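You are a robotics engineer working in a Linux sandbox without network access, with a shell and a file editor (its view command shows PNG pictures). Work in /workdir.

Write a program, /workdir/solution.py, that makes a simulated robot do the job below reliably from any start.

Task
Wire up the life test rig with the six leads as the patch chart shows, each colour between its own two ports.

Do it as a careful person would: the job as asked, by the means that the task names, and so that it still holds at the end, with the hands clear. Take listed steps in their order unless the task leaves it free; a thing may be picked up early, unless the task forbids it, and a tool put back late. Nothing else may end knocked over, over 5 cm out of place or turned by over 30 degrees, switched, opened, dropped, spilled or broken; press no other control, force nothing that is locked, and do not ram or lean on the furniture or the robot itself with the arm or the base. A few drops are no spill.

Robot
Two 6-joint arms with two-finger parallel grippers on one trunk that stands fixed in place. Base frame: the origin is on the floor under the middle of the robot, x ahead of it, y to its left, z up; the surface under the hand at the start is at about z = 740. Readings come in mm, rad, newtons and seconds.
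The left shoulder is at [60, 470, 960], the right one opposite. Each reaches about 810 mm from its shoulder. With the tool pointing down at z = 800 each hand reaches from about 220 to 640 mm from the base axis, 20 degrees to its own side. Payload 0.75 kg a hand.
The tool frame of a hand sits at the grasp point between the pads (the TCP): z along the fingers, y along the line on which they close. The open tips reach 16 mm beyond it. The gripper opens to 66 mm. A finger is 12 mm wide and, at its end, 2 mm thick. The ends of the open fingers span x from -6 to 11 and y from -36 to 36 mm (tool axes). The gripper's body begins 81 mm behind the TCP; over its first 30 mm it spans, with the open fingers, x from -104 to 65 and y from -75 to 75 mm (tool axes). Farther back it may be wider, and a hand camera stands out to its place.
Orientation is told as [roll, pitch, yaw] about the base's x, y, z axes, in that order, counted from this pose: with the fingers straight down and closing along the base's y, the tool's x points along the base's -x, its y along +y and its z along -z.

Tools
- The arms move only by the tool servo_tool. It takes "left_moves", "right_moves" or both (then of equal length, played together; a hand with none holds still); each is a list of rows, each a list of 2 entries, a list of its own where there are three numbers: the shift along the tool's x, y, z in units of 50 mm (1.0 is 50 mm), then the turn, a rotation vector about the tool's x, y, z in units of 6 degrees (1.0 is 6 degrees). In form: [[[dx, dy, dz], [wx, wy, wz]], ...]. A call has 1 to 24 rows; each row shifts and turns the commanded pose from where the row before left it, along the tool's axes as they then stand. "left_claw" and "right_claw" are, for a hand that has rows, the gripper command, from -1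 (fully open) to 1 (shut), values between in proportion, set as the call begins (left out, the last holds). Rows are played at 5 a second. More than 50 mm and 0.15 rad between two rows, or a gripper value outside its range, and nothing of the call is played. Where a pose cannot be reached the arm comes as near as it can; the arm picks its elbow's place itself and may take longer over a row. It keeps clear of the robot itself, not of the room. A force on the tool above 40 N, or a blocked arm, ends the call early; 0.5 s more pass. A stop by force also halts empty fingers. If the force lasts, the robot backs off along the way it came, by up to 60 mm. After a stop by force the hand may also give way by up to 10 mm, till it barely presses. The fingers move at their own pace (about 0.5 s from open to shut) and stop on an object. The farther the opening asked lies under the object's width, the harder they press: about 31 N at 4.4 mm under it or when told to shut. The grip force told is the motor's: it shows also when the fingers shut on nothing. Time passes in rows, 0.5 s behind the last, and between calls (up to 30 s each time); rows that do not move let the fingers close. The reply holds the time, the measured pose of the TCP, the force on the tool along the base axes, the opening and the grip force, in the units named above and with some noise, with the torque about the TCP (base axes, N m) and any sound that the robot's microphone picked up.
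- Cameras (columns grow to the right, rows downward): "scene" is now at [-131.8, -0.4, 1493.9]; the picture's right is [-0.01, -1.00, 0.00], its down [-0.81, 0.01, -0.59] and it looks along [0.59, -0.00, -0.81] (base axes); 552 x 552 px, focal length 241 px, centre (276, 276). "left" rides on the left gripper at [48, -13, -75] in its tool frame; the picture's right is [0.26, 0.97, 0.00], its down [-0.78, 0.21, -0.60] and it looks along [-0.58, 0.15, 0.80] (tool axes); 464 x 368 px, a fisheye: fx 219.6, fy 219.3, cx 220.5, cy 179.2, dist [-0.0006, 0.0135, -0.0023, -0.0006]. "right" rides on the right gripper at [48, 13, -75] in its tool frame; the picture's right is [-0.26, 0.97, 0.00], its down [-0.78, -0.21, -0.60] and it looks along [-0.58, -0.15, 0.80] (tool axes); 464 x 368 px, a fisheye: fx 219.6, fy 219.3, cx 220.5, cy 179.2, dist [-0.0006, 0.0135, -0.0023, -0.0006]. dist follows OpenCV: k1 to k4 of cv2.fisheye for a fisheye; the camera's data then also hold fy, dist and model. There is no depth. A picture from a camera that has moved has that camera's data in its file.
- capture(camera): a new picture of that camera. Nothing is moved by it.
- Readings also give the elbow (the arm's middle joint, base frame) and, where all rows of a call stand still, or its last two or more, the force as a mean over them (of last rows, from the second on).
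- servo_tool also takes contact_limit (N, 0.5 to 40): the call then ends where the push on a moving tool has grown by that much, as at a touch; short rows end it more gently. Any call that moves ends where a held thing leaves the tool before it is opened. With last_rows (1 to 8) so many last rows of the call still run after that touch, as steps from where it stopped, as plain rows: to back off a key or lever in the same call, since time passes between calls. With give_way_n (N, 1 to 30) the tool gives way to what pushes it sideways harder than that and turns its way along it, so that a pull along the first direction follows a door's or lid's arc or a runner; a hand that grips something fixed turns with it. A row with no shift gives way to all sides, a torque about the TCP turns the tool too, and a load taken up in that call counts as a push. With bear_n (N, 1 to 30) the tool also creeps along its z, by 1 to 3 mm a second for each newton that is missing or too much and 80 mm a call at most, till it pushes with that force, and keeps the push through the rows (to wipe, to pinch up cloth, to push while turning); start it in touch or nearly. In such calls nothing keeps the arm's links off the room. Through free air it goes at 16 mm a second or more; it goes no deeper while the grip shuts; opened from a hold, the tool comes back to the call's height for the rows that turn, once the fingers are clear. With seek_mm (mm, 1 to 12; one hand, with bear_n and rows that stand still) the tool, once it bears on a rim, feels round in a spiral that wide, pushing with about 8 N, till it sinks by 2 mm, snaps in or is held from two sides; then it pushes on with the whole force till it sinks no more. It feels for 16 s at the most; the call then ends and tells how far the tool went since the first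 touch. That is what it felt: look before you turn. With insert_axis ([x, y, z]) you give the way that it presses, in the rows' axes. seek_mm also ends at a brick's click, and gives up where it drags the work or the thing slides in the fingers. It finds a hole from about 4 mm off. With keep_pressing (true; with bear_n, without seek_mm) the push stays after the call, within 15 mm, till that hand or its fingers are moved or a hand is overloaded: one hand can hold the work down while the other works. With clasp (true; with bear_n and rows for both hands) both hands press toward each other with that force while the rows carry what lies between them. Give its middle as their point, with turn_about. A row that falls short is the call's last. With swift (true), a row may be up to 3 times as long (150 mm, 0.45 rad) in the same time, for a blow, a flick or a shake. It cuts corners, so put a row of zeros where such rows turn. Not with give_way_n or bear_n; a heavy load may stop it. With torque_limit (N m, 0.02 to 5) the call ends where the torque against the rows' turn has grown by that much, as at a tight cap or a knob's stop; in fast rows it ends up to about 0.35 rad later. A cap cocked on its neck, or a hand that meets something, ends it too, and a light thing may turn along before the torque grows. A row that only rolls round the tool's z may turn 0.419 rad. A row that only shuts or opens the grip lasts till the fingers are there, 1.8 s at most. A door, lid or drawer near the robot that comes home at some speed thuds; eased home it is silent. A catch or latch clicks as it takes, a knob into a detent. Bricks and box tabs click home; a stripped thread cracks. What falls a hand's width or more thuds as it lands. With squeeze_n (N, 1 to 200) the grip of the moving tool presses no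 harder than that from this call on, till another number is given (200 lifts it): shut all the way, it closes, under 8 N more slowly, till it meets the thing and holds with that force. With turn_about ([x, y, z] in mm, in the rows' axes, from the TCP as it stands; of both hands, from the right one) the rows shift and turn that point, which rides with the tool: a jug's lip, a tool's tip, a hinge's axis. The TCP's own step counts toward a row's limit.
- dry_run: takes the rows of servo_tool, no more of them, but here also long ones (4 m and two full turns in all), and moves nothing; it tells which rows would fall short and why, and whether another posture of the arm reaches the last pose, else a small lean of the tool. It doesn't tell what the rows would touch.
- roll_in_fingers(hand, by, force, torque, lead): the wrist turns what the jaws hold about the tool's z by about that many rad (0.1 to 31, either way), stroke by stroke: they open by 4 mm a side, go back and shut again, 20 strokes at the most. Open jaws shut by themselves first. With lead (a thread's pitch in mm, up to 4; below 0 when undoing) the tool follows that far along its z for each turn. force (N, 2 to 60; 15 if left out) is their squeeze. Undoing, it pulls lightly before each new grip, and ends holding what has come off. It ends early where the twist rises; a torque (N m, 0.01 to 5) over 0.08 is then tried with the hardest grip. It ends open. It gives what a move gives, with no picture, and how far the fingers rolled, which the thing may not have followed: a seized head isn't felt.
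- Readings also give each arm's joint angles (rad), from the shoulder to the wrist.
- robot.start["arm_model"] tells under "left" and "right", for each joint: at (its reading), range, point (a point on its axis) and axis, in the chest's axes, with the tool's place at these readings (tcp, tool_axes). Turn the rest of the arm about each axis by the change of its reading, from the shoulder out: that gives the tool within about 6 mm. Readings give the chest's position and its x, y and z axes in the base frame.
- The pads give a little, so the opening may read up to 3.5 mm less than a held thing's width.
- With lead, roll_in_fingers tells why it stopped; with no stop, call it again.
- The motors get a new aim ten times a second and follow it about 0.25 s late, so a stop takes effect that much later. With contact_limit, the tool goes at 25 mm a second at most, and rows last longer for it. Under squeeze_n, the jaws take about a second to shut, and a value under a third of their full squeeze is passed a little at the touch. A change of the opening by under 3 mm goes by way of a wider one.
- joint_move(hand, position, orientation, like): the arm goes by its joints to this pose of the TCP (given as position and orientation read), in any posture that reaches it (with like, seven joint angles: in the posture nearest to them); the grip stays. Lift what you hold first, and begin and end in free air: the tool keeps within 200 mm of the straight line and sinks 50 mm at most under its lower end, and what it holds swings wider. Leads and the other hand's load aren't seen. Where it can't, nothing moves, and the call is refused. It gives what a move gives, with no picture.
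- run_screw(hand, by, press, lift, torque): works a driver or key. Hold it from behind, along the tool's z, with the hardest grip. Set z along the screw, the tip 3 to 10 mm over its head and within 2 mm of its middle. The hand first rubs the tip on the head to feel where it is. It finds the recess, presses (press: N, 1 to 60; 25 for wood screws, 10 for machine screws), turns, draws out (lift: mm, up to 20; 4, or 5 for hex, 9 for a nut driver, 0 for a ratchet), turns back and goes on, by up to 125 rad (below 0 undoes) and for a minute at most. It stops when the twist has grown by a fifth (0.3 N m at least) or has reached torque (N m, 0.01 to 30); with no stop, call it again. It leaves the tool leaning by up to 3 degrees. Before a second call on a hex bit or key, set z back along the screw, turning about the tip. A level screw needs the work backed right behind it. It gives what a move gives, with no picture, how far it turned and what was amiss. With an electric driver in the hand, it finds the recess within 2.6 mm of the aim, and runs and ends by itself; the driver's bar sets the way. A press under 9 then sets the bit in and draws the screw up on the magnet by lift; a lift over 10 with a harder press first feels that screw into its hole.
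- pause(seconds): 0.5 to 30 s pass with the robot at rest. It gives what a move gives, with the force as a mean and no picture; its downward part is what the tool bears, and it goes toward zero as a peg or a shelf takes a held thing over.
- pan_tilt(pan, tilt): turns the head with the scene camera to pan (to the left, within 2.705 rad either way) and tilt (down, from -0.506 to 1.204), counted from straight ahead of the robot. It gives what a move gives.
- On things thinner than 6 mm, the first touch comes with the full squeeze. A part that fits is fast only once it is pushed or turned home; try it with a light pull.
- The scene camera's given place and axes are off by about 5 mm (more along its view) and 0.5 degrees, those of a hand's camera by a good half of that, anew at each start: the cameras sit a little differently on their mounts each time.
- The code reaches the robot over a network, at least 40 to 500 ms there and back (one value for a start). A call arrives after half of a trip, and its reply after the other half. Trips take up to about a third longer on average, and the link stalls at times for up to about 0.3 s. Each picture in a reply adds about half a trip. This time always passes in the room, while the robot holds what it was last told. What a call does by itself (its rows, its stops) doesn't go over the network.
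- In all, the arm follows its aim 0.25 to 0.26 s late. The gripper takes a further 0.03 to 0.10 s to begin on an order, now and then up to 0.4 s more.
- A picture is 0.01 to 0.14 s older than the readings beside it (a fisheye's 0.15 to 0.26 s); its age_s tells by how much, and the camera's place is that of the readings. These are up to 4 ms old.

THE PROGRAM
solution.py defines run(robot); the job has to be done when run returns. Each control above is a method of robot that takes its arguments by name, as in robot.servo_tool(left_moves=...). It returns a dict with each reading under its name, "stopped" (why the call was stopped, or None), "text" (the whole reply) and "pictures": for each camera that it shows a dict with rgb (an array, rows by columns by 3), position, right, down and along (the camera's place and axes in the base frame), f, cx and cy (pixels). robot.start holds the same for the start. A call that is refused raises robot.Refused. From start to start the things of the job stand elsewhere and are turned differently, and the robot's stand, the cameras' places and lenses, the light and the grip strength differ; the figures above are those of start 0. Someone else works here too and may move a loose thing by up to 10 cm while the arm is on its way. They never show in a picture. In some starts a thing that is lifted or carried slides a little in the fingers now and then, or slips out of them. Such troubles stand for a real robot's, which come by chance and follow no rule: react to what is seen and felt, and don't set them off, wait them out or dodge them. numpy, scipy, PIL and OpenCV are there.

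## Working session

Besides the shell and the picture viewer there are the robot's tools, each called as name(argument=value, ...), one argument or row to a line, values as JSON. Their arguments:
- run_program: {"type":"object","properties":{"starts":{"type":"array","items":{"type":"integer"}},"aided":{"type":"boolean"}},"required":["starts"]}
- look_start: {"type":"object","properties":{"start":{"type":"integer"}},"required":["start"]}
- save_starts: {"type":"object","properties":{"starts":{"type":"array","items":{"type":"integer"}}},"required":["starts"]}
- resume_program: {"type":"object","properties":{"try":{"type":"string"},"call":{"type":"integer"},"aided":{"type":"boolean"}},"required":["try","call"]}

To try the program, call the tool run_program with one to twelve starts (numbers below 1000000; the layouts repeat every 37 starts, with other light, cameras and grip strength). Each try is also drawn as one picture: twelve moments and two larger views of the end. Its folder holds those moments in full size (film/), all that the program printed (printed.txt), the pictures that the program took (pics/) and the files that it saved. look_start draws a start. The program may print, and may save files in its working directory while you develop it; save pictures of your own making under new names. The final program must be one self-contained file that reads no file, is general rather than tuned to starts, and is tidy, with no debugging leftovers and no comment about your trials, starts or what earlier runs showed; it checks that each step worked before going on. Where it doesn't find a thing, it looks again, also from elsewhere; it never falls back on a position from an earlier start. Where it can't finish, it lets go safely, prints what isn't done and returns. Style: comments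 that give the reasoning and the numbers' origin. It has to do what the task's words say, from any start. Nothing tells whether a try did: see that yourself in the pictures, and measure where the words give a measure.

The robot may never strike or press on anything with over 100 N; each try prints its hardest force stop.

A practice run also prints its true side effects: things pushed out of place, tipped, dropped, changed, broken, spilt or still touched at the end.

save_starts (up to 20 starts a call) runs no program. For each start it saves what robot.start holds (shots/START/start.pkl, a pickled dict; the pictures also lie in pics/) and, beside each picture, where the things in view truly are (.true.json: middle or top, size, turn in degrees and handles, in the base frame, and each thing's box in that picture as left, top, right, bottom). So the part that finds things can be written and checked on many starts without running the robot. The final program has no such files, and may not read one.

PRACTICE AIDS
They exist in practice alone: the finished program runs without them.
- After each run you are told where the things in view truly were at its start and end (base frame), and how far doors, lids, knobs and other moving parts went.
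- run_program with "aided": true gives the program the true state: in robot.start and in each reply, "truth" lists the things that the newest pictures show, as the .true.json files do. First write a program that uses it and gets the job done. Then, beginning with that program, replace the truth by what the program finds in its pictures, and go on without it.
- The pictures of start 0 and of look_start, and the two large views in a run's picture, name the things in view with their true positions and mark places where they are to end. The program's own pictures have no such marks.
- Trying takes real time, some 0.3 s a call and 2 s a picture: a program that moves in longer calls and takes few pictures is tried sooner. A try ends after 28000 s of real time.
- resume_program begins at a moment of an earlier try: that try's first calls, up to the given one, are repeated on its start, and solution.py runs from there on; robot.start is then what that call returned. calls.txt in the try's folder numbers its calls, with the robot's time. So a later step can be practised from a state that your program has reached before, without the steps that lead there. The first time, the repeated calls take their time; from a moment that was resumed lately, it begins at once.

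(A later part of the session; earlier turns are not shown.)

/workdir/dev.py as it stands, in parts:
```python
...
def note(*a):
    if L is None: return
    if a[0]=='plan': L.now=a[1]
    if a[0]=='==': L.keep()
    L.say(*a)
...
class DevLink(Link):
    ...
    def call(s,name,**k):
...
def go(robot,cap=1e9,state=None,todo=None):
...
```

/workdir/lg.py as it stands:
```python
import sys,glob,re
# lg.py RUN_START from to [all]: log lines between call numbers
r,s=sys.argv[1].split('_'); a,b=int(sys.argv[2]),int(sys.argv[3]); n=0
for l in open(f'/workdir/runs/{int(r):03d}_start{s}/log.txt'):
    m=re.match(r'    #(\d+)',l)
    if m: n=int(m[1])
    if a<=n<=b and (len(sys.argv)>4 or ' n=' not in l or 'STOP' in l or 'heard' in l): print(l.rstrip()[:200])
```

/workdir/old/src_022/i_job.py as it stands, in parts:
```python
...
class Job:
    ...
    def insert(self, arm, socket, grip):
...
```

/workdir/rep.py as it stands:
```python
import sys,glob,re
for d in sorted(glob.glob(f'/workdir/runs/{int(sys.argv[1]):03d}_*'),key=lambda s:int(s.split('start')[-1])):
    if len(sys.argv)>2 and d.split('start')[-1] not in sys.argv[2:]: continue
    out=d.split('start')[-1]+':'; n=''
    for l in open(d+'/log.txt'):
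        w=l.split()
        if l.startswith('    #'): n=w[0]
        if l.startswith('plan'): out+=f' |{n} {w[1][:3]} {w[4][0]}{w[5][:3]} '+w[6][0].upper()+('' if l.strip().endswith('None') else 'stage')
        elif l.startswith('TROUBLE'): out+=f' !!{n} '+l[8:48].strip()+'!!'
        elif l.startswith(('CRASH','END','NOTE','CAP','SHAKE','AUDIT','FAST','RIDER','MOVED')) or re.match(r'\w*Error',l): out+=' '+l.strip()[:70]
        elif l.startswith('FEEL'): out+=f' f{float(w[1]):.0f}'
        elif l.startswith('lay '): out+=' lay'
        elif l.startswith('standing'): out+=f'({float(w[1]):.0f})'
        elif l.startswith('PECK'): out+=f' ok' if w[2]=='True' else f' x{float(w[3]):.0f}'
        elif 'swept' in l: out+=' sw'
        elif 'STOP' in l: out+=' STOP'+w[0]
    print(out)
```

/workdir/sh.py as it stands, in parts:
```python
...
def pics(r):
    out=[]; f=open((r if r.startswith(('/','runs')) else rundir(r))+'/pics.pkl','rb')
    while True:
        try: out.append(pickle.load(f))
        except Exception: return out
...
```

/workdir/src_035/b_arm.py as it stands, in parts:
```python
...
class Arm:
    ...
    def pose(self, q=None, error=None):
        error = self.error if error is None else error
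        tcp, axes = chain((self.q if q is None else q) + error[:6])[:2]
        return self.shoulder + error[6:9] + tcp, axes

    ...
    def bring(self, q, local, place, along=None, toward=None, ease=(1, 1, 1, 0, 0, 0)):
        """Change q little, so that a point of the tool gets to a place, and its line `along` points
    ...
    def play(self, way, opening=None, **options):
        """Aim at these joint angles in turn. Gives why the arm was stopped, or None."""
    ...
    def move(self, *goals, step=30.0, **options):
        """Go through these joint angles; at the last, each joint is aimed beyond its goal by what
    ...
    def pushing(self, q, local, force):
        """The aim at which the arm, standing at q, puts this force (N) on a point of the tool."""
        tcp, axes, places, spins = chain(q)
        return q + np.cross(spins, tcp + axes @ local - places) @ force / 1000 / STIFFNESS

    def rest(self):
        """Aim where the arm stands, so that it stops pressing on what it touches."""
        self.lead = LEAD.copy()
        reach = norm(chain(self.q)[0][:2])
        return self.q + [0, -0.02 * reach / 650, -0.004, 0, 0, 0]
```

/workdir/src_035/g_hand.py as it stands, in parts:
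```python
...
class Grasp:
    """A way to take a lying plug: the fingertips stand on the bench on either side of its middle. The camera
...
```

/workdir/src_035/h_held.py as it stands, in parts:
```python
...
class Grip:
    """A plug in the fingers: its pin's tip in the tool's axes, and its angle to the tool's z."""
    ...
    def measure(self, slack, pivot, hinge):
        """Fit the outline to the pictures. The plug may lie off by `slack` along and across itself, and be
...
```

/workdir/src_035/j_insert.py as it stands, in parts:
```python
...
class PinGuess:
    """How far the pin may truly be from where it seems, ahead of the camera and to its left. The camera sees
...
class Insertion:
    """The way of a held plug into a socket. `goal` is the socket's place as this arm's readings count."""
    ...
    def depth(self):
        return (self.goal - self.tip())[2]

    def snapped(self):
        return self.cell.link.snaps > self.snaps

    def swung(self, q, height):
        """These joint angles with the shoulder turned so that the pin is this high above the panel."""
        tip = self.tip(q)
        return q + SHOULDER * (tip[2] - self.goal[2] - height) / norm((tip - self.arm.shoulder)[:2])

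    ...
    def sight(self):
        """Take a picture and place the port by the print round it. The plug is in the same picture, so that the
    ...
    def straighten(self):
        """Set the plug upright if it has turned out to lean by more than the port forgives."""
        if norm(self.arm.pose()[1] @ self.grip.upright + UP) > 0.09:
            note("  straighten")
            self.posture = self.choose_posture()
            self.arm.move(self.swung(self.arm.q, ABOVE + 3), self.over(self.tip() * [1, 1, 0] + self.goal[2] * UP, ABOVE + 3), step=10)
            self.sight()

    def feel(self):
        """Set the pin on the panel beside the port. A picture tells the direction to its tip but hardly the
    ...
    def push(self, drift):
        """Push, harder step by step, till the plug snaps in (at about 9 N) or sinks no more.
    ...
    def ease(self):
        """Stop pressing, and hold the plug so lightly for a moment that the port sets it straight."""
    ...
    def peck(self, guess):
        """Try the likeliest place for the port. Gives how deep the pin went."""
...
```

```bash
cd /workdir && python rep.py 35 74; grep -n "plan white" runs/035_start74/log.txt; python lg.py 35_74 118 165 all | cut -c1-190; sed -n 1,5p runs/035_start74/calls.txt; sed -n 135,150p runs/035_start74/calls.txt | cut -c1-150; ls runs/035_start74/*.pkl
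```

```text
74: |#40 bla bNEG R f0 ok |#73 bla cCOM Rstage |#92 bla cCOM R f-5 ok |#124 whi c1 R f-1 ok |#158 whi sC R f-1 ok |#193 yel c2 Lstage |#223 yel c2 R f-2 x1 ok |#266 yel sA R f-1 ok STOP#292 |#299 blu c3 Rstage !!#328 the fingers do not get down beside the p!! |#333 blu c3 Rstage |#379 blu c3 R f-1 ok |#420 blu sB Rstage |#439 blu sB R f0 ok STOP#469 |#476 red bPOS L f-0 x0 ok |#517 red sFEE Lstage |#536 red sFEE L f-0 ok |#571 gre bEAR Rstage |#599 gre bEAR L f1 ok |#631 gre sEAR Lstage |#650 gre sEAR Lstage |#669 gre sEAR L f2 x1 ok END 12 t 1345.60 cpu 124.26
195:plan white lead in counter 1 right (404 -408) 2.95 0.65 0.00 None
257:plan white lead in sample C right (417 -389) -2.83 0.65 0.00 None
    #118 [242.7] r n=2 (600 -147 808) F (2.00 1.00 -0.00) op 21.90
    #119 [244.6] r n=4 (566 -144 843) F (11.0 11.0 -8.0) op 21.90
== white
    #120 [250.0] r n=22 (296 -482 1028) F (11.0 -0.00 3.0) op 21.90
    #121 pic 26 scene
scene white [[(420 -371) 2.93 0.93] [(410 -409) 2.95 0.91] [(372 483) -1.56 0.72] [(487 560) -2.99 0.71] [(433 520) -2.16 0.71]]
    #122 [254.8] r n=10 (458 -363 883) F (3.0 0.00 5.0) op 65.90
    #123 [256.0] r n=1 (458 -363 882) F (2.00 -1.00 6.0) op 65.90
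    #124 pic 27 right inspect
inspect right (420 -371 746) [[(404 -408) 2.95 0.95] [(413 -371) 2.94 0.93]]
plan white lead in counter 1 right (404 -408) 2.95 0.65 0.00 None
    #125 [259.5] r n=5 (423 -398 800) F (-14.0 -2.00 3.0) op 27.00
    #126 [260.6] r n=1 (423 -398 799) F (-12.0 1.00 4.0) op 27.00
    #127 pic 28 right hover
hover [[(1.96 -1.32) 0.01 0.92]]
gaps (inf inf) (inf inf) False
    #128 [263.2] r n=2 (420 -395 776) F (-2.00 -0.00 3.0) op 27.00
    #129 [264.6] r n=2 (422 -394 765) F (-13.0 -2.00 6.0) op 27.00
    #130 [266.1] r n=3 (423 -393 755) F (-8.0 -1.00 7.0) op 26.90
    #131 [267.3] r n=1 (423 -393 755) F (1.00 1.00 4.0) op 26.90
touch (-0.97 -1.25 -4.1)
    #132 [268.7] r n=1 (423 -393 755) F (8.0 -0.00 4.0) op 11.90
    #133 [270.1] r n=2 (421 -395 798) F (13.0 1.00 -7.0) op 11.90
    #134 [271.2] r n=1 (421 -395 799) F (14.0 1.00 -8.0) op 11.90
    #135 pic 29 right grip
grip (27.5 -0.00 29.3) (25.1 -0.85 29.0) -0.09 5.48 11.90
insert (0.65 0.76 1.39 -0.96 0.64 1.67)
land at (362 -403 746) (395 -373 746)
hang (-0.01 -0.07 1.19 0.68 1.97 0.88) tail (0.70 -0.66 0.29) twist 0.60 0.00
    #136 [277.3] r n=15 (356 -357 1236) F (2.00 1.00 -7.0) op 11.90
    #137 pic 30 scene hang
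hang (-0.05 -0.27 1.40 0.68 1.98 0.84) tail (0.69 -0.66 0.29) twist 0.60 0.00
    #138 [279.9] r n=3 (300 -366 1233) F (10.0 1.00 10.0) op 11.90
    #139 pic 31 scene hang
rider 14.52
    #140 [286.8] r n=24 (598 -173 840) F (3.0 3.0 4.0) op 11.90
    #141 [288.0] r n=1 (599 -173 839) F (2.00 3.0 4.0) op 11.90
    #142 pic 32 right white
sight goal (-0.75 1.48 -0.24) tip (25.2 -0.59 29.2) -0.09 4.64 off (2.16 11.4 8.0)
  miss (-0.85 -1.39) 8.04
    #143 [291.7] r n=5 (597 -174 830) F (-4.0 -2.00 9.0) op 11.90
  entry (-0.09 9.8 -1.15) -6.99
    #144 [292.9] r n=1 (597 -174 830) F (-4.0 -2.00 9.0) op 11.90
    #145 pic 33 right white
sight goal (-0.59 1.65 -0.56) tip (25.1 -0.68 28.3) -0.06 4.49 off (-0.83 9.6 -0.27)
FEEL -0.54
sight goal (-0.59 1.65 -0.56) tip (25.3 -0.62 27.8) -0.06 4.46 off (-1.29 9.6 -0.07)
  miss (-2.21 9.2) -0.00
    #146 [297.0] r n=8 (597 -186 832) F (10.0 7.0 -2.00) op 11.90
  miss (-1.09 -2.64) 3.07
    #147 [299.2] r n=6 (598 -182 836) F (6.0 3.0 -2.00) op 11.80
  miss (-0.90 0.35) 6.99
    #148 [301.6] r n=5 (597 -184 828) F (3.0 3.0 5.0) op 11.80
  entry (-0.24 0.22 -1.80) -6.99
    #149 [302.9] r n=2 (595 -185 822) F (1.00 2.00 8.0) op 11.80
  push 6.00 (-0.17 0.61 -6.6)
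    #150 [304.3] r n=2 (595 -185 819) F (-7.0 -6.0 15.0) op 11.80
  push 9.00 (-0.27 0.63 -9.5)
    #151 [305.7] r n=2 (595 -184 817) F (-2.00 -1.00 19.0) op 11.80
  push 12.00 (-0.09 1.09 -11.4)
    #152 [307.1] r n=2 (595 -184 815) F (-13.0 -11.0 23.0) op 11.80  [heard: snap]
  push 15.00 (-0.20 1.27 -12.7)
    #153 [308.4] r n=2 (596 -184 815) F (-7.0 -3.0 26.0) op 11.80
  push 17.00 (0.14 1.58 -13.1)
PECK 0 True 13.14 seen (-0.26 0.20 -1.80) (0.00 0.00 0.00) 0
    #154 [310.0] r n=3 (594 -184 811) F (1.00 3.0 2.00) op 22.20
    #155 [312.0] r n=5 (563 -179 848) F (13.0 10.0 -6.0) op 22.00
== white
    #156 [317.0] r n=20 (428 -365 881) F (2.00 2.00 4.0) op 66.00
    #157 [318.2] r n=1 (428 -365 880) F (-0.00 0.00 4.0) op 66.00
    #158 pic 34 right inspect
inspect right (395 -373 746) [[(417 -389) -2.83 0.94]]
plan white lead in sample C right (417 -389) -2.83 0.65 0.00 None
    #159 [321.4] r n=5 (425 -372 791) F (-15.0 -3.0 4.0) op 26.90
    #160 [322.5] r n=1 (425 -372 791) F (-14.0 -3.0 3.0) op 26.90
    #161 pic 35 right hover
hover [[(1.86 -0.87) 0.01 0.92]]
gaps (inf inf) (inf inf) False
    #162 [324.9] r n=2 (426 -370 773) F (5.0 -0.00 4.0) op 26.90
    #163 [326.3] r n=2 (428 -370 763) F (-13.0 -4.0 5.0) op 26.90
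    #164 [327.9] r n=3 (428 -370 751) F (-10.0 -3.0 7.0) op 26.80
    #165 [329.1] r n=1 (428 -370 751) F (5.0 2.00 5.0) op 26.80
touch (-1.56 0.00 -4.1)
1 2.4 s joint_move
2 4.3 s joint_move
3 5.9 s pan_tilt
4 7.3 s pause
5 7.8 s capture
135 271.7 s capture
136 277.3 s servo_tool
137 277.8 s capture
138 279.9 s servo_tool
139 280.4 s capture
140 286.8 s servo_tool
141 288.0 s servo_tool
142 288.5 s capture
143 291.7 s servo_tool
144 292.9 s servo_tool
145 293.3 s capture
146 297.0 s servo_tool
147 299.2 s servo_tool
148 301.6 s servo_tool
149 302.9 s servo_tool
150 304.3 s servo_tool
runs/035_start74/pics.pkl
runs/035_start74/state119.pkl
runs/035_start74/state155.pkl
runs/035_start74/state187.pkl
runs/035_start74/state218.pkl
runs/035_start74/state263.pkl
runs/035_start74/state293.pkl
runs/035_start74/state328.pkl
runs/035_start74/state35.pkl
runs/035_start74/state376.pkl
runs/035_start74/state412.pkl
runs/035_start74/state436.pkl
runs/035_start74/state470.pkl
runs/035_start74/state514.pkl
runs/035_start74/state533.pkl
runs/035_start74/state566.pkl
runs/035_start74/state594.pkl
runs/035_start74/state628.pkl
runs/035_start74/state647.pkl
runs/035_start74/state666.pkl
runs/035_start74/state70.pkl
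runs/035_start74/state89.pkl
```

```bash
cd /workdir && cat > x_res.py <<'E'
from dev import *
import dev
def setup(job,force):
    cell=job.cell; arm=cell.arms[1]; link=cell.link; cell.parked={cell.arms[0]}
    socket=[s for s in job.bench.sockets if s.box.name=='counter' and s.name=='1'][0]
    grip=Grip((25.3,-0.62,27.8),LEAN-0.06); ins=Insertion(cell,arm,socket,grip); cell.held=Grasp(arm)
    ins.goal=socket.place+[-0.59,1.65,-0.56]; ins.idle=np.r_[0.003,-0.007,0.002,0.006,0.006,0.006]; ins.lead[1]=-0.007
    arm.aim=arm.pushing(arm.q,grip.tip,-force*UP)+ins.idle
    def truth(w=''):
        r=link.call('capture',camera='right')
        t=[t for t in r['truth'] if t['name']=='white plug' and t['centre'][2]>790]
        note('TRUTH',w,[(x['centre'],x['yaw'],x['tilt']) for x in t],'off',ins.off(ins.tip()))
    return cell,arm,link,ins,truth
def pulltest(arm,ins,truth,forces=(3,6,9,12,15,20,25,30)):
    arm.play([arm.rest()]*2); truth('rest')
    for F in forces:
        aim=arm.pushing(arm.q,ins.grip.tip,F*UP)+arm.rest()-arm.q-SHOULDER*0.018
        st=arm.play(list(np.linspace(arm.aim,aim,3)[1:])); truth(F)
        if ins.depth()<2 or st: break
def e1(job):
    cell,arm,link,ins,truth=setup(job,17)
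    truth('start')
    pulltest(arm,ins,truth)
    for k in range(2):
        ins.snaps=link.snaps
        ins.arm.move(ins.swung(arm.q,ABOVE)); ins.sight(); ins.measure((5,1),0.3,29); ins.straighten(); ins.feel()
        guess=PinGuess(ins.tip()-ins.eye)
        for _ in range(3):
            if ins.peck(guess)>3: break
        truth('pecked')
        pulltest(arm,ins,truth)
E
cat > solution.py <<'E'
import sys; sys.path.insert(0,'/workdir')
from x_res import *
def run(robot): go(robot, state='/workdir/runs/035_start74/state119.pkl', todo=e1)
E
```

```text
(no output)
```

resume_program(
  try="035_start74",
  call=153,
  aided=true,
)

```text
start 74: the program ran to its end; ended at 328 s after 23 calls; force stops 1, the hardest at 40 N; side effects: lt white lead b is still touched; picture: runs/036_start74/film.png
truly, at the start (base frame, mm): red lead middle [570.0, 244.0, 743.0]; red plug middle [443.0, 243.0, 747.0], turned -100.0 degrees; green lead middle [640.0, -418.0, 743.0]; green plug middle [516.0, -451.0, 747.0], turned -68.0 degrees; green plug middle [531.0, -486.0, 746.0], turned -67.0 degrees; black lead middle [549.0, -299.0, 743.0]; black plug middle [442.0, -224.0, 746.0], turned -110.0 degrees; black plug middle [430.0, -260.0, 746.0], turned -110.0 degrees; yellow lead middle [459.0, 324.0, 743.0]; yellow plug middle [338.0, 367.0, 746.0], turned -101.0 degrees; yellow plug middle [331.0, 330.0, 746.0], turned -101.0 degrees; blue lead middle [454.0, 206.0, 743.0]; blue plug middle [326.0, 209.0, 746.0], turned -79.0 degrees; blue plug middle [331.0, 171.0, 746.0], turned -80.0 degrees; white lead middle [537.0, -406.0, 743.0]; white plug middle [417.0, -359.0, 746.0], turned -103.0 degrees
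truly, at the end (base frame, mm): red lead middle [570.0, 244.0, 743.0]; red plug middle [443.0, 243.0, 747.0], turned -100.0 degrees; green lead middle [640.0, -419.0, 743.0]; green plug middle [516.0, -452.0, 746.0], turned -72.0 degrees; green plug middle [531.0, -486.0, 746.0], turned -67.0 degrees; black lead middle [610.0, -109.0, 826.0]; black plug middle [609.0, -123.0, 813.0], turned -4.0 degrees; black plug middle [607.0, -40.0, 813.0], turned -79.0 degrees; yellow lead middle [459.0, 324.0, 743.0]; yellow plug middle [338.0, 367.0, 746.0], turned -101.0 degrees; yellow plug middle [331.0, 330.0, 746.0], turned -101.0 degrees; blue lead middle [454.0, 206.0, 743.0]; blue plug middle [326.0, 209.0, 746.0], turned -79.0 degrees; blue plug middle [331.0, 171.0, 746.0], turned -80.0 degrees; white lead middle [586.0, -279.0, 792.0]; white plug middle [418.0, -373.0, 746.0], turned 140.0 degrees
filled 2
```

```bash
cd /workdir; cut -c1-220 runs/036_start74/log.txt
```

```text
    #1 pic 0 right 
TRUTH start [[[606.00 -166.00 815.00] -97.00 5]] off (1.03 1.50 -13.5)
    #2 [304.0] r n=3 (596 -184 816) F (-11.0 -7.0 5.0) op 11.90  
    #3 pic 1 right 
TRUTH rest [[[606.00 -166.00 815.00] -97.00 5]] off (0.24 0.69 -12.5)
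    #4 [306.1] r n=2 (596 -184 816) F (3.0 4.0 -6.0) op 11.90  
    #5 pic 2 right 
TRUTH 3 [[[606.00 -166.00 815.00] -97.00 5]] off (0.14 0.48 -12.1)
    #6 [308.2] r n=2 (596 -184 816) F (-0.00 2.00 -8.0) op 11.90  
    #7 pic 3 right 
TRUTH 6 [[[606.00 -166.00 815.00] -97.00 5]] off (0.31 0.46 -12.2)
    #8 [310.3] r n=2 (596 -184 817) F (0.00 4.0 -8.0) op 11.90  
    #9 pic 4 right 
TRUTH 9 [[[606.00 -166.00 815.00] -97.00 5]] off (0.50 0.51 -11.9)
    #10 [312.4] r n=2 (596 -184 817) F (3.0 4.0 -12.0) op 11.90  
    #11 pic 5 right 
TRUTH 12 [[[606.00 -166.00 815.00] -97.00 5]] off (0.55 0.62 -11.3)
    #12 [314.5] r n=2 (596 -185 818) F (-0.00 2.00 -17.0) op 11.90  
    #13 pic 6 right 
TRUTH 15 [[[606.00 -166.00 815.00] -97.00 5]] off (0.44 0.51 -11.0)
    #14 [316.6] r n=2 (597 -184 819) F (7.0 7.0 -20.0) op 12.00  
    #15 pic 7 right 
TRUTH 20 [[[607.00 -166.00 816.00] -97.00 5]] off (0.99 0.74 -10.3)
    #16 [318.9] r n=2 (598 -184 820) F (2.00 5.0 -19.0) op 12.00  
    #17 pic 8 right 
TRUTH 25 [[[608.00 -165.00 817.00] -96.00 5]] off (1.37 1.01 -9.5)
    #18 [321.5] r n=2 (599 -183 820) F (3.0 4.0 0.00) op 12.00 STOP stopped in row 2 (right hand): the arm was blocked; the commanded pose is now the measured one 
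    #19 pic 9 right 
TRUTH 30 [[[609.00 -165.00 818.00] -96.00 5]] off (2.34 2.96 -9.6)
    #20 [323.6] r n=2 (598 -184 821) F (12.0 9.0 -22.0) op 11.90  
    #21 [324.7] r n=1 (599 -184 821) F (18.0 14.0 -20.0) op 11.90  
    #22 pic 10 right white
sight goal (1.32 3.2 0.79) tip (25.4 -0.47 26.7) -0.03 4.38 off (-0.38 0.49 -9.0)
  miss (1.19 12.7) -8.97
    #23 [327.7] r n=7 (598 -184 821) F (-2.00 -2.00 -2.00) op 11.90 STOP stopped in row 4 (right hand): the force on the tool passed its limit at 40 N (the readings are from after the 
CRASH Traceback (most recent call last):
  File "/workdir/dev.py", line 74, in go
    (todo or Job.work)(Job(cell))
    ~~~~~~~~~~~~~~~~~~^^^^^^^^^^^
  File "/workdir/x_res.py", line 26, in e1
    ins.arm.move(ins.swung(arm.q,ABOVE)); ins.sight(); ins.measure((5,1),0.3,29); ins.straighten(); ins.feel()
                                                                                                    ~~~~~~~~^^
  File "/workdir/src/j_insert.py", line 131, in feel
    self.line_up(place, 2.5)
    ~~~~~~~~~~~~^^^^^^^^^^^^
  File "/workdir/src/j_insert.py", line 169, in line_up
    raise Trouble("the hand met something")
dev.Trouble: the hand met something

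END 2 t 327.70 cpu 1.14
```

```bash
cd /workdir && cat >> x_res.py <<'E'
def e2(job):
    cell,arm,link,ins,truth=setup(job,17)
    ins.ease(); truth('eased')
    ins.snaps=link.snaps; ins.push(0.0); truth('pushed')
    ins.ease(); truth('eased')
    pulltest(arm,ins,truth,(3,6,9,12,15))
    if ins.depth()>5:
        arm.play([arm.rest()]*2); arm.play([arm.aim]*2,opening=22); truth('open'); link.call('pause',seconds=3); truth('later')
        return
    for k in range(2):
        ins.snaps=link.snaps
        ins.arm.move(ins.swung(arm.q,ABOVE)); ins.sight(); ins.measure((5,1),0.3,29); ins.straighten(); ins.feel()
        guess=PinGuess(ins.tip()-ins.eye)
        for _ in range(3):
            if ins.peck(guess)>3: break
        truth('pecked')
        ins.ease(); truth('eased')
        pulltest(arm,ins,truth,(3,6,9,12,15))
        if ins.depth()>5: break
E
sed -i 's/todo=e1/todo=e2/' solution.py
```

```text
(no output)
```

resume_program(
  try="035_start74",
  call=153,
  aided=true,
)

```text
start 74: the program ran to its end; ended at 340 s after 30 calls; force stops 0; side effects: none; picture: runs/037_start74/film.png
truly, at the start (base frame, mm): red lead middle [570.0, 244.0, 743.0]; red plug middle [443.0, 243.0, 747.0], turned -100.0 degrees; green lead middle [640.0, -418.0, 743.0]; green plug middle [516.0, -451.0, 747.0], turned -68.0 degrees; green plug middle [531.0, -486.0, 746.0], turned -67.0 degrees; black lead middle [549.0, -299.0, 743.0]; black plug middle [442.0, -224.0, 746.0], turned -110.0 degrees; black plug middle [430.0, -260.0, 746.0], turned -110.0 degrees; yellow lead middle [459.0, 324.0, 743.0]; yellow plug middle [338.0, 367.0, 746.0], turned -101.0 degrees; yellow plug middle [331.0, 330.0, 746.0], turned -101.0 degrees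; blue lead middle [454.0, 206.0, 743.0]; blue plug middle [326.0, 209.0, 746.0], turned -79.0 degrees; blue plug middle [331.0, 171.0, 746.0], turned -80.0 degrees; white lead middle [537.0, -406.0, 743.0]; white plug middle [417.0, -359.0, 746.0], turned -103.0 degrees
truly, at the end (base frame, mm): red lead middle [570.0, 244.0, 743.0]; red plug middle [445.0, 282.0, 746.0], turned -98.0 degrees; red plug middle [443.0, 243.0, 747.0], turned -100.0 degrees; green lead middle [640.0, -419.0, 743.0]; green plug middle [531.0, -486.0, 746.0], turned -67.0 degrees; black lead middle [608.0, -110.0, 826.0]; black plug middle [606.0, -125.0, 813.0], turned -2.0 degrees; black plug middle [607.0, -40.0, 813.0], turned -79.0 degrees; yellow lead middle [459.0, 324.0, 743.0]; yellow plug middle [338.0, 367.0, 746.0], turned -101.0 degrees; yellow plug middle [331.0, 330.0, 746.0], turned -101.0 degrees; blue lead middle [454.0, 206.0, 743.0]; blue plug middle [326.0, 209.0, 746.0], turned -79.0 degrees; blue plug middle [331.0, 171.0, 746.0], turned -80.0 degrees; white lead middle [588.0, -285.0, 788.0]; white plug middle [424.0, -378.0, 746.0], turned 113.0 degrees
filled 2
```

```bash
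cd /workdir; cut -c1-220 runs/037_start74/log.txt
```

```text
    #1 [303.2] r n=3 (596 -184 815) F (-13.0 -8.0 7.0) op 11.90  
    #2 [305.0] r n=4 (597 -184 816) F (-6.0 -3.0 4.0) op 13.10  [0.20 3.60]
    #3 [306.4] r n=2 (597 -184 816) F (-3.0 0.00 4.0) op 12.10  [0.00 31.30]
  eased (1.34 1.21 -12.8)
    #4 pic 0 right 
TRUTH eased [] off (1.34 1.21 -12.8)
    #5 [308.5] r n=2 (597 -184 815) F (-10.0 -5.0 17.0) op 12.10  
  push 6.00 (1.53 1.50 -13.4) 
    #6 [309.9] r n=2 (597 -184 815) F (-11.0 -6.0 20.0) op 12.00  
  push 9.00 (1.38 1.51 -13.8) 
    #7 [311.5] r n=2 (597 -184 814) F (-8.0 -4.0 22.0) op 12.00  [heard: snap]
  push 12.00 (1.56 1.68 -14.1) 
    #8 [312.9] r n=2 (597 -184 814) F (-13.0 -9.0 24.0) op 12.00  
  push 14.00 (1.41 1.65 -14.3) 
    #9 pic 1 right 
TRUTH pushed [] off (1.41 1.65 -14.3)
    #10 [315.0] r n=2 (598 -184 815) F (-3.0 3.0 7.0) op 12.00  
    #11 [316.7] r n=4 (598 -185 815) F (-5.0 -3.0 2.00) op 13.20  [0.00 3.00]
    #12 [318.1] r n=2 (598 -185 815) F (-2.00 0.00 4.0) op 11.90  [0.10 31.10]
  eased (2.02 0.64 -14.1)
    #13 pic 2 right 
TRUTH eased [] off (2.02 0.64 -14.1)
    #14 [320.2] r n=2 (598 -185 814) F (-1.00 1.00 4.0) op 11.90  
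    #15 pic 3 right 
TRUTH rest [] off (2.12 0.60 -14.2)
    #16 [322.3] r n=2 (598 -185 815) F (3.0 5.0 -3.0) op 11.80  
    #17 pic 4 right 
TRUTH 3 [] off (2.23 0.75 -14.0)
    #18 [324.4] r n=2 (598 -185 815) F (1.00 2.00 -7.0) op 11.80  
    #19 pic 5 right 
TRUTH 6 [] off (2.07 0.59 -13.8)
    #20 [326.5] r n=2 (598 -185 816) F (2.00 5.0 -8.0) op 11.80  
    #21 pic 6 right 
TRUTH 9 [] off (2.29 0.44 -13.0)
    #22 [328.6] r n=2 (599 -186 816) F (2.00 5.0 -12.0) op 11.80  
    #23 pic 7 right 
TRUTH 12 [] off (2.43 0.22 -12.8)
    #24 [330.7] r n=2 (599 -186 817) F (4.0 5.0 -15.0) op 11.80  
    #25 pic 8 right 
TRUTH 15 [] off (2.29 0.13 -12.4)
    #26 [332.8] r n=2 (599 -185 817) F (-2.00 1.00 5.0) op 11.80  
    #27 [334.4] r n=2 (601 -186 818) F (3.0 4.0 1.00) op 22.10  
    #28 pic 9 right 
TRUTH open [] off (3.9 0.57 -12.2)
    #30 pic 10 right 
TRUTH later [] off (3.9 0.57 -12.2)
END 2 t 339.10 cpu 0.55
```

```bash
cd /workdir && cat sh.py; python - <<'E'
from sh import pics
import cv2,numpy as np
A=pics('36_74'); B=pics('37_74')
def im(p):
    r=p['rgb']; 
    if r.ndim<3: r=cv2.imdecode(r,1)
    return cv2.resize(r[110:250,130:290,::-1],None,fx=3,fy=3,interpolation=cv2.INTER_CUBIC)
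ims=[im(A[0]),im(A[7]),im(B[0]),im(B[1]),im(B[2]),im(B[10])]
cv2.imwrite('v/a.png',np.vstack([np.hstack(ims[:3]),np.hstack(ims[3:])]))
for p in B: print([(t['name'],t['centre']) for t in p['truth'] if 'white' in t['name'] or 'lt' in t['name'] or 'count' in t['name']])
E
```

```text
import sys,glob,pickle,cv2,numpy as np
from sheet import sheet
def rundir(r):
    if '_' in r: a,b=r.split('_'); return f'/workdir/runs/{int(a):03d}_start{b}'
    return glob.glob(f'/workdir/runs/{int(r):03d}_*')[0]
def pics(r):
    out=[]; f=open((r if r.startswith(('/','runs')) else rundir(r))+'/pics.pkl','rb')
    while True:
        try: out.append(pickle.load(f))
        except Exception: return out
def dec(p): p=dict(p); p['rgb']=cv2.imdecode(p['rgb'],1); return p
if __name__=='__main__':
    from lib0 import project
    sc=float(sys.argv[1]); cols=int(sys.argv[2]); ims=[]
    for a in sys.argv[3:]:
        if '_' in a: P=pics(a); r=a; continue
        for i in (range(*map(int,a.split(':'))) if ':' in a else [int(a)]):
            if i>=len(P): break
            p=dec(P[i]); im=p['rgb']
            if p['cam']=='scene':
                c=project(p,[400,50,780]).astype(int); im=cv2.resize(im[c[1]-95:c[1]+55,c[0]-95-30:c[0]+95+30],(464,int(464*150/250)),interpolation=cv2.INTER_CUBIC)
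            else: im=im[::-1,::-1]
            im=cv2.resize(im,None,fx=sc,fy=sc,interpolation=cv2.INTER_CUBIC)
            cv2.putText(im,f"{r} {i%len(P)} {p['cam'][0]} {p['tag']}",(5,14),0,0.5,(255,255,0),2); ims.append(im)
    sheet(ims,cols)
[('white lead', [588.0, -285.0, 788.0]), ('white plug', [424.0, -378.0, 746.0])]
[('white lead', [588.0, -285.0, 788.0]), ('white plug', [424.0, -378.0, 746.0])]
[('white lead', [588.0, -285.0, 788.0]), ('white plug', [424.0, -378.0, 746.0])]
[('white lead', [588.0, -285.0, 788.0]), ('white plug', [424.0, -378.0, 746.0])]
[('white lead', [588.0, -285.0, 788.0]), ('white plug', [424.0, -378.0, 746.0])]
[('white lead', [588.0, -285.0, 788.0]), ('white plug', [424.0, -378.0, 746.0])]
[('white lead', [588.0, -285.0, 788.0]), ('white plug', [424.0, -378.0, 746.0])]
[('white lead', [588.0, -285.0, 788.0]), ('white plug', [424.0, -378.0, 746.0])]
[('white lead', [588.0, -285.0, 788.0]), ('white plug', [424.0, -378.0, 746.0])]
[('white lead', [588.0, -285.0, 788.0]), ('white plug', [424.0, -378.0, 746.0])]
[('white lead', [588.0, -285.0, 788.0]), ('white plug', [424.0, -378.0, 746.0])]
```

View /workdir/v/a.png

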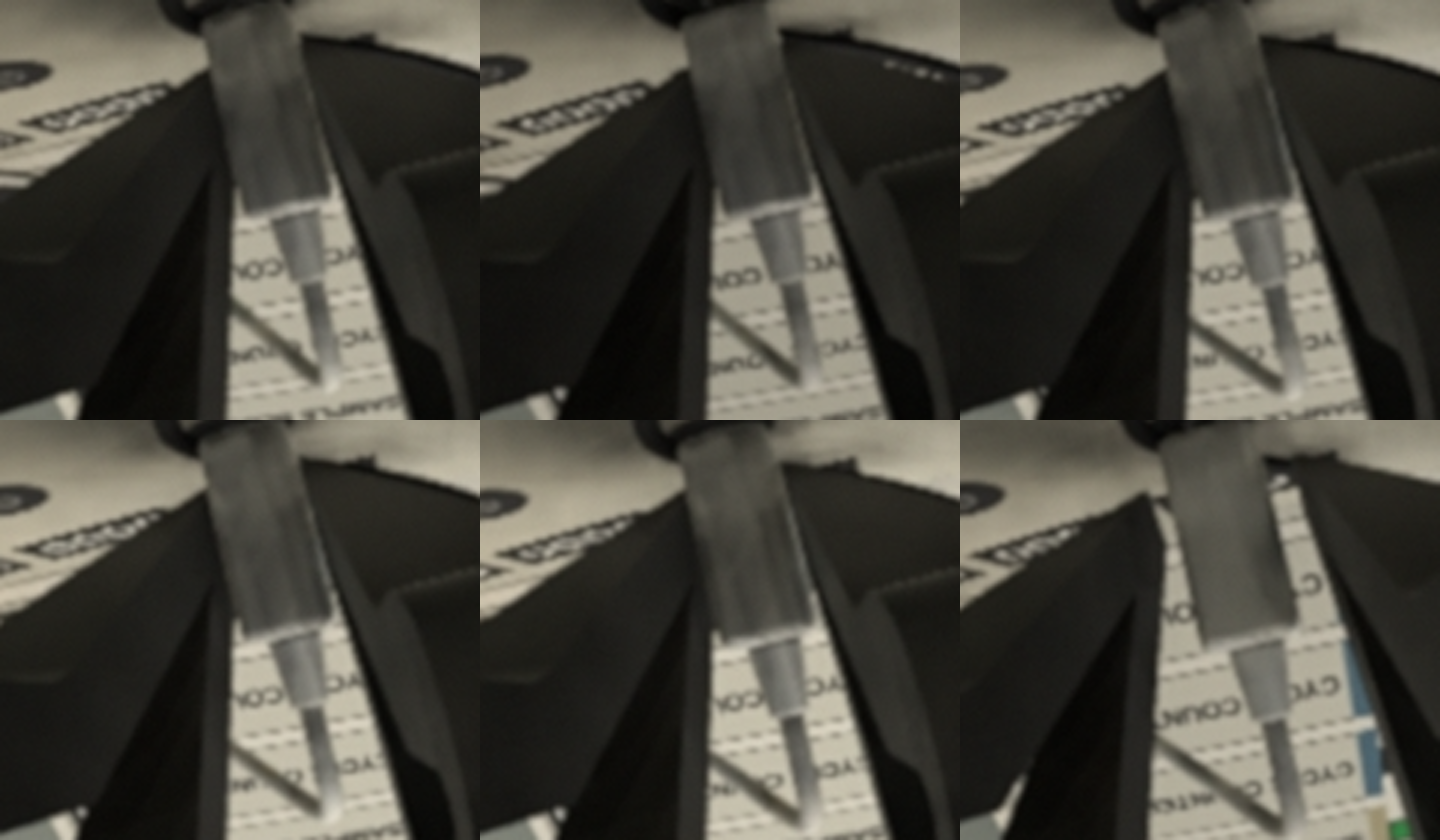

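```bash
cd /workdir && python - <<'E'
from sh import pics
import cv2,numpy as np
A=pics('36_74'); B=pics('37_74')
def im(p):
    r=cv2.imdecode(p['rgb'],1)
    return cv2.resize(r[70:150,175:265,::-1][::-1,::-1],None,fx=5,fy=5,interpolation=cv2.INTER_CUBIC)
ims=[im(A[0]),im(A[7]),im(B[0]),im(B[1]),im(B[2]),im(B[10])]
cv2.imwrite('v/a.png',np.vstack([np.hstack(ims[:3]),np.hstack(ims[3:])]))
E
```

```text
(no output)
```

View /workdir/v/a.png

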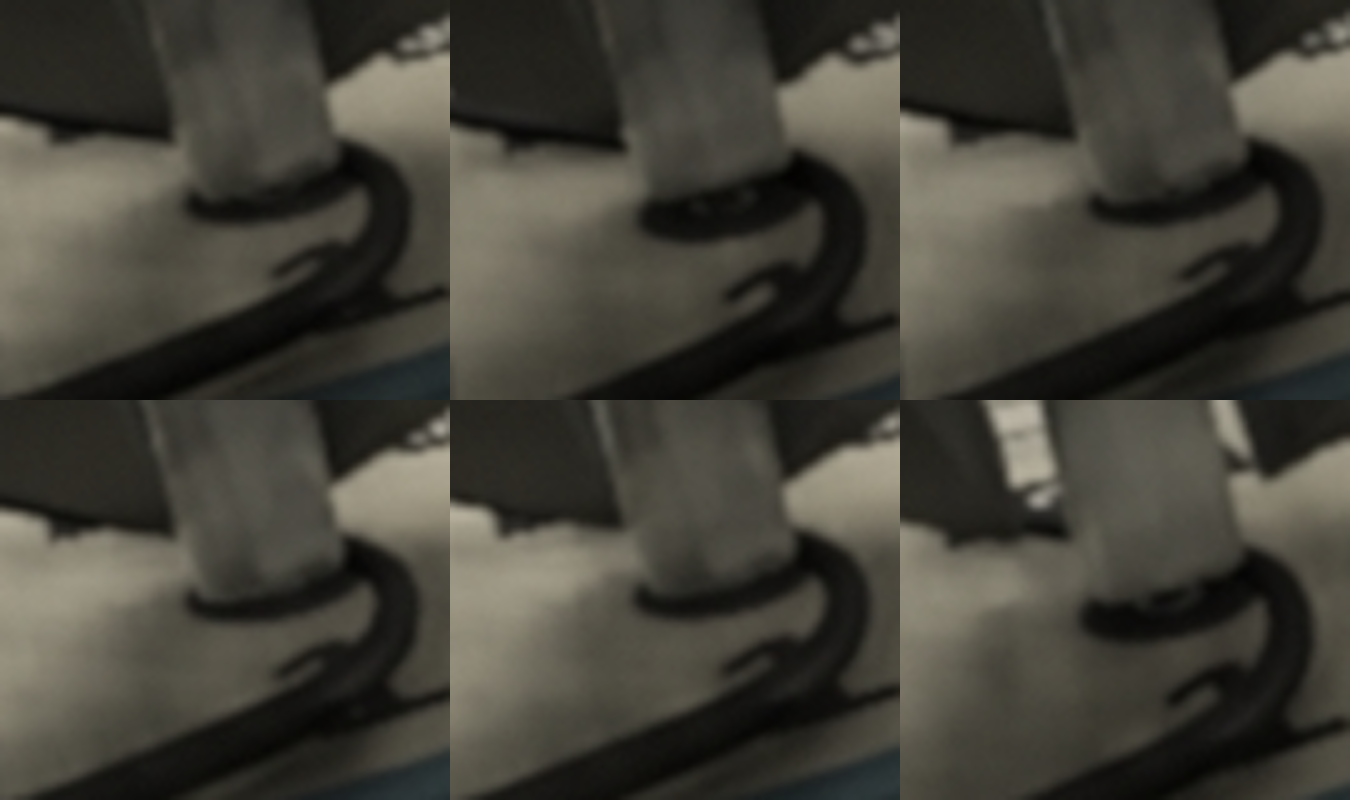

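```bash
cd /workdir && cat >> x_res.py <<'E'
def variant():
    v=int(open('/workdir/variant.txt').read()); open('/workdir/variant.txt','w').write(str(v+1)); note('VARIANT',v); return v
def again(ins):
    ins.snaps=ins.cell.link.snaps; ins.push(0.0); note('AGAIN snapped',ins.snapped(),ins.depth())
def leave(arm,link,ins,truth):
    arm.play([arm.rest()]*2); arm.play([arm.aim],opening=22); truth('open')
    tcp,axes=arm.pose(); arm.move(arm.bring(arm.q,np.zeros(3),tcp-40*axes[:,2]+15*UP),step=15); truth('left')
def e3(job):
    cell,arm,link,ins,truth=setup(job,17); v=variant()
    if v==0:
        ins.ease(); again(ins); ins.ease(); again(ins); leave(arm,link,ins,truth)
    if v==1:
        ins.ease(); again(ins); ins.ease()
        for F in (6,9,12,15,18):
            for k in range(2):
                aim=arm.pushing(arm.q,ins.grip.tip,F*UP)+arm.rest()-arm.q-SHOULDER*0.018
                arm.play(list(np.linspace(arm.aim,aim,3)[1:])); note('pull',F,ins.off(ins.tip()))
            if ins.depth()<5: break
            ins.ease(); again(ins); ins.ease()
        leave(arm,link,ins,truth)
    if v==2:
        arm.play([arm.rest()]*2); again(ins); leave(arm,link,ins,truth)
E
echo 0 > variant.txt; sed -i 's/todo=e2/todo=e3/' solution.py
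```

```text
(no output)
```

resume_program(
  try="035_start74",
  call=153,
  aided=true,
)

```text
start 74: the program ran to its end; ended at 329 s after 19 calls; force stops 0; side effects: none; picture: runs/038_start74/film.png
truly, at the start (base frame, mm): red lead middle [570.0, 244.0, 743.0]; red plug middle [443.0, 243.0, 747.0], turned -100.0 degrees; green lead middle [640.0, -418.0, 743.0]; green plug middle [516.0, -451.0, 747.0], turned -68.0 degrees; green plug middle [531.0, -486.0, 746.0], turned -67.0 degrees; black lead middle [549.0, -299.0, 743.0]; black plug middle [442.0, -224.0, 746.0], turned -110.0 degrees; black plug middle [430.0, -260.0, 746.0], turned -110.0 degrees; yellow lead middle [459.0, 324.0, 743.0]; yellow plug middle [338.0, 367.0, 746.0], turned -101.0 degrees; yellow plug middle [331.0, 330.0, 746.0], turned -101.0 degrees; blue lead middle [454.0, 206.0, 743.0]; blue plug middle [326.0, 209.0, 746.0], turned -79.0 degrees; blue plug middle [331.0, 171.0, 746.0], turned -80.0 degrees; white lead middle [537.0, -406.0, 743.0]; white plug middle [417.0, -359.0, 746.0], turned -103.0 degrees
truly, at the end (base frame, mm): red lead middle [570.0, 244.0, 743.0]; red plug middle [445.0, 282.0, 746.0], turned -98.0 degrees; red plug middle [443.0, 243.0, 747.0], turned -100.0 degrees; green lead middle [640.0, -419.0, 743.0]; green plug middle [531.0, -486.0, 746.0], turned -67.0 degrees; black lead middle [608.0, -110.0, 826.0]; black plug middle [606.0, -125.0, 813.0], turned -2.0 degrees; black plug middle [607.0, -40.0, 813.0], turned -79.0 degrees; yellow lead middle [459.0, 324.0, 743.0]; yellow plug middle [338.0, 367.0, 746.0], turned -101.0 degrees; yellow plug middle [331.0, 330.0, 746.0], turned -101.0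 degrees; blue lead middle [454.0, 206.0, 743.0]; blue plug middle [326.0, 209.0, 746.0], turned -79.0 degrees; blue plug middle [331.0, 171.0, 746.0], turned -80.0 degrees; white lead middle [587.0, -286.0, 788.0]; white plug middle [424.0, -381.0, 746.0], turned 112.0 degrees
filled 2
```

resume_program(
  try="035_start74",
  call=153,
  aided=true,
)

```text
start 74: the program ran to its end; ended at 401 s after 68 calls; force stops 0; side effects: none; picture: runs/039_start74/film.png
truly, at the start (base frame, mm): red lead middle [570.0, 244.0, 743.0]; red plug middle [443.0, 243.0, 747.0], turned -100.0 degrees; green lead middle [640.0, -418.0, 743.0]; green plug middle [516.0, -451.0, 747.0], turned -68.0 degrees; green plug middle [531.0, -486.0, 746.0], turned -67.0 degrees; black lead middle [549.0, -299.0, 743.0]; black plug middle [442.0, -224.0, 746.0], turned -110.0 degrees; black plug middle [430.0, -260.0, 746.0], turned -110.0 degrees; yellow lead middle [459.0, 324.0, 743.0]; yellow plug middle [338.0, 367.0, 746.0], turned -101.0 degrees; yellow plug middle [331.0, 330.0, 746.0], turned -101.0 degrees; blue lead middle [454.0, 206.0, 743.0]; blue plug middle [326.0, 209.0, 746.0], turned -79.0 degrees; blue plug middle [331.0, 171.0, 746.0], turned -80.0 degrees; white lead middle [537.0, -406.0, 743.0]; white plug middle [417.0, -359.0, 746.0], turned -103.0 degrees
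truly, at the end (base frame, mm): red lead middle [570.0, 244.0, 743.0]; red plug middle [445.0, 282.0, 746.0], turned -98.0 degrees; red plug middle [443.0, 243.0, 747.0], turned -100.0 degrees; green lead middle [640.0, -419.0, 743.0]; green plug middle [531.0, -486.0, 746.0], turned -67.0 degrees; black lead middle [608.0, -110.0, 826.0]; black plug middle [607.0, -125.0, 813.0], turned -3.0 degrees; black plug middle [607.0, -40.0, 813.0], turned -79.0 degrees; yellow lead middle [459.0, 324.0, 743.0]; yellow plug middle [338.0, 367.0, 746.0], turned -101.0 degrees; yellow plug middle [331.0, 330.0, 746.0], turned -101.0 degrees; blue lead middle [454.0, 206.0, 743.0]; blue plug middle [326.0, 209.0, 746.0], turned -79.0 degrees; blue plug middle [331.0, 171.0, 746.0], turned -80.0 degrees; white lead middle [588.0, -285.0, 788.0]; white plug middle [424.0, -378.0, 746.0], turned 113.0 degrees
filled 2
```

resume_program(
  try="035_start74",
  call=153,
  aided=true,
)

```text
start 74: the program ran to its end; ended at 315 s after 10 calls; force stops 0; side effects: none; picture: runs/040_start74/film.png
truly, at the start (base frame, mm): red lead middle [570.0, 244.0, 743.0]; red plug middle [443.0, 243.0, 747.0], turned -100.0 degrees; green lead middle [640.0, -418.0, 743.0]; green plug middle [516.0, -451.0, 747.0], turned -68.0 degrees; green plug middle [531.0, -486.0, 746.0], turned -67.0 degrees; black lead middle [549.0, -299.0, 743.0]; black plug middle [442.0, -224.0, 746.0], turned -110.0 degrees; black plug middle [430.0, -260.0, 746.0], turned -110.0 degrees; yellow lead middle [459.0, 324.0, 743.0]; yellow plug middle [338.0, 367.0, 746.0], turned -101.0 degrees; yellow plug middle [331.0, 330.0, 746.0], turned -101.0 degrees; blue lead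 middle [454.0, 206.0, 743.0]; blue plug middle [326.0, 209.0, 746.0], turned -79.0 degrees; blue plug middle [331.0, 171.0, 746.0], turned -80.0 degrees; white lead middle [537.0, -406.0, 743.0]; white plug middle [417.0, -359.0, 746.0], turned -103.0 degrees
truly, at the end (base frame, mm): red lead middle [570.0, 244.0, 743.0]; red plug middle [445.0, 282.0, 746.0], turned -98.0 degrees; red plug middle [443.0, 243.0, 747.0], turned -100.0 degrees; green lead middle [640.0, -419.0, 743.0]; green plug middle [531.0, -486.0, 746.0], turned -67.0 degrees; black lead middle [608.0, -110.0, 826.0]; black plug middle [606.0, -125.0, 813.0], turned -2.0 degrees; black plug middle [607.0, -40.0, 813.0], turned -79.0 degrees; yellow lead middle [459.0, 324.0, 743.0]; yellow plug middle [338.0, 367.0, 746.0], turned -101.0 degrees; yellow plug middle [331.0, 330.0, 746.0], turned -101.0 degrees; blue lead middle [454.0, 206.0, 743.0]; blue plug middle [326.0, 209.0, 746.0], turned -79.0 degrees; blue plug middle [331.0, 171.0, 746.0], turned -80.0 degrees; white lead middle [587.0, -284.0, 788.0]; white plug middle [423.0, -378.0, 746.0], turned 114.0 degrees
filled 2
```

```bash
cd /workdir; for r in 038 039 040; do grep -v " pic " runs/${r}_start74/log.txt | awk '/^    #/{f=$0; sub(/.*F /,"F ",f); sub(/ op [0-9.]+/,"",f); next} {print $0, " <", f}' | cut -c1-150; done
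```

```text
VARIANT 0  < 
  eased (1.24 1.28 -12.8)  < F (-2.00 0.00 4.0)  [0.00 31.30]
  push 6.00 (1.45 1.61 -13.3)   < F (-10.0 -5.0 17.0)  
  push 9.00 (1.44 1.65 -13.8)   < F (-8.0 -3.0 20.0)  
  push 12.00 (1.42 1.69 -14.2)   < F (-7.0 -4.0 22.0)  [heard: snap]
  push 14.00 (1.56 1.81 -14.4)   < F (-5.0 -1.00 23.0)  
AGAIN snapped True 14.39  < F (-5.0 -1.00 23.0)  
  eased (1.74 1.34 -14.5)  < F (-6.0 -3.0 4.0)  [0.10 31.20]
  push 6.00 (2.18 1.06 -14.8)   < F (-7.0 -2.00 16.0)  
  push 9.00 (2.28 1.12 -14.9)   < F (-4.0 -2.00 20.0)  
  push 12.00 (2.05 1.28 -15.6)   < F (-6.0 -3.0 21.0)  
  push 15.00 (2.15 1.31 -15.8)   < F (-2.00 2.00 24.0)  
AGAIN snapped False 15.84  < F (-2.00 2.00 24.0)  
TRUTH open [] off (2.99 2.07 -15.5)  < F (-4.0 -2.00 2.00)  
TRUTH left [] off (-24.7 0.82 24.4)  < F (12.0 9.0 -6.0)  
END 2 t 327.70 cpu 0.34  < F (12.0 9.0 -6.0)  
VARIANT 1  < 
  eased (1.34 1.21 -12.8)  < F (-3.0 0.00 4.0)  [0.00 31.30]
  push 6.00 (1.55 1.55 -13.3)   < F (-10.0 -5.0 16.0)  
  push 9.00 (1.68 1.62 -13.9)   < F (-8.0 -5.0 21.0)  
  push 12.00 (1.64 1.73 -14.1)   < F (-8.0 -4.0 24.0)  [heard: snap]
  push 14.00 (1.63 1.68 -14.4)   < F (-11.0 -7.0 24.0)  
AGAIN snapped True 14.40  < F (-11.0 -7.0 24.0)  
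  eased (2.16 1.18 -14.1)  < F (-2.00 -0.00 4.0)  [0.10 31.00]
pull 6 (2.45 0.62 -13.5)  < F (-0.00 2.00 -6.0)  
pull 6 (2.58 0.65 -13.3)  < F (5.0 6.0 -5.0)  
  eased (3.5 0.95 -14.6)  < F (-0.00 0.00 3.0)  [0.00 30.90]
  push 6.00 (3.7 0.99 -15.2)   < F (-7.0 -2.00 17.0)  
  push 9.00 (3.8 1.02 -15.7)   < F (-7.0 -4.0 18.0)  
  push 12.00 (3.7 1.08 -16.1)   < F (-10.0 -7.0 22.0)  
  push 15.00 (4.0 1.26 -16.2)   < F (-4.0 -2.00 25.0)  
AGAIN snapped False 16.20  < F (-4.0 -2.00 25.0)  
  eased (4.8 0.72 -15.5)  < F (-5.0 -2.00 4.0)  [0.10 31.10]
pull 9 (5.1 0.43 -15.1)  < F (3.0 5.0 -8.0)  
pull 9 (5.0 0.41 -14.9)  < F (2.00 4.0 -10.0)  
  eased (5.2 0.74 -15.6)  < F (3.0 5.0 0.00)  [0.10 30.50]
  push 6.00 (5.5 0.88 -16.2)   < F (-6.0 -2.00 14.0)  
  push 9.00 (5.5 0.95 -16.8)   < F (-6.0 -2.00 18.0)  
  push 12.00 (5.8 1.09 -17.2)   < F (-10.0 -7.0 22.0)  
  push 15.00 (5.8 1.07 -17.4)   < F (-5.0 -2.00 24.0)  
AGAIN snapped False 17.35  < F (-5.0 -2.00 24.0)  
  eased (6.1 0.57 -17.0)  < F (-7.0 -5.0 3.0)  [0.10 31.10]
pull 12 (6.6 0.05 -16.2)  < F (1.00 4.0 -12.0)  
pull 12 (6.5 0.11 -16.0)  < F (-0.00 3.0 -12.0)  
  eased (6.8 0.87 -16.7)  < F (-6.0 -5.0 2.00)  [0.10 31.00]
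  push 6.00 (7.3 0.96 -17.1)   < F (-9.0 -4.0 15.0)  
  push 9.00 (7.5 1.03 -17.6)   < F (-5.0 -3.0 18.0)  
  push 12.00 (7.3 0.86 -18.1)   < F (-1.00 -2.00 19.0)  
AGAIN snapped False 18.06  < F (-1.00 -2.00 19.0)  
  eased (6.3 0.50 -18.6)  < F (8.0 5.0 -0.00)  [0.10 31.30]
pull 15 (6.9 -0.20 -17.6)  < F (6.0 6.0 -15.0)  
pull 15 (6.9 -0.22 -17.5)  < F (3.0 4.0 -15.0)  
  eased (7.2 0.51 -18.1)  < F (-5.0 -4.0 1.00)  [0.10 31.20]
  push 6.00 (7.6 0.84 -18.8)   < F (-12.0 -8.0 14.0)  
AGAIN snapped False 18.85  < F (-12.0 -8.0 14.0)  
  eased (8.7 0.68 -18.5)  < F (-0.00 2.00 3.0)  [0.10 31.70]
pull 18 (9.0 0.28 -17.5)  < F (4.0 6.0 -17.0)  
pull 18 (9.5 0.61 -17.0)  < F (2.00 4.0 -18.0)  
  eased (10.1 1.18 -17.9)  < F (0.00 2.00 2.00)  [0.10 30.70]
  push 6.00 (10.2 1.16 -18.9)   < F (-6.0 -5.0 13.0)  
AGAIN snapped False 18.88  < F (-6.0 -5.0 13.0)  
  eased (10.8 1.04 -18.7)  < F (-1.00 1.00 2.00)  [0.10 31.30]
TRUTH open [] off (11.1 2.49 -19.0)  < F (-2.00 -1.00 -0.00)  
TRUTH left [] off (-17.6 -0.01 19.9)  < F (12.0 9.0 -7.0)  
END 2 t 400.40 cpu 0.66  < F (12.0 9.0 -7.0)  
VARIANT 2  < 
  push 6.00 (0.34 1.17 -13.1)   < F (-7.0 -4.0 15.0)  
  push 9.00 (0.45 1.39 -13.4)   < F (-6.0 -0.00 19.0)  
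  push 12.00 (0.21 1.66 -13.5)   < F (-16.0 -11.0 23.0)  
  push 15.00 (0.33 1.86 -13.7)   < F (-16.0 -11.0 24.0)  
AGAIN snapped False 13.68  < F (-16.0 -11.0 24.0)  
TRUTH open [] off (-0.28 3.7 -14.2)  < F (-6.0 -3.0 1.00)  
TRUTH left [] off (-26.9 1.60 26.8)  < F (12.0 9.0 -6.0)  
END 2 t 314.30 cpu 0.26  < F (12.0 9.0 -6.0)  
```

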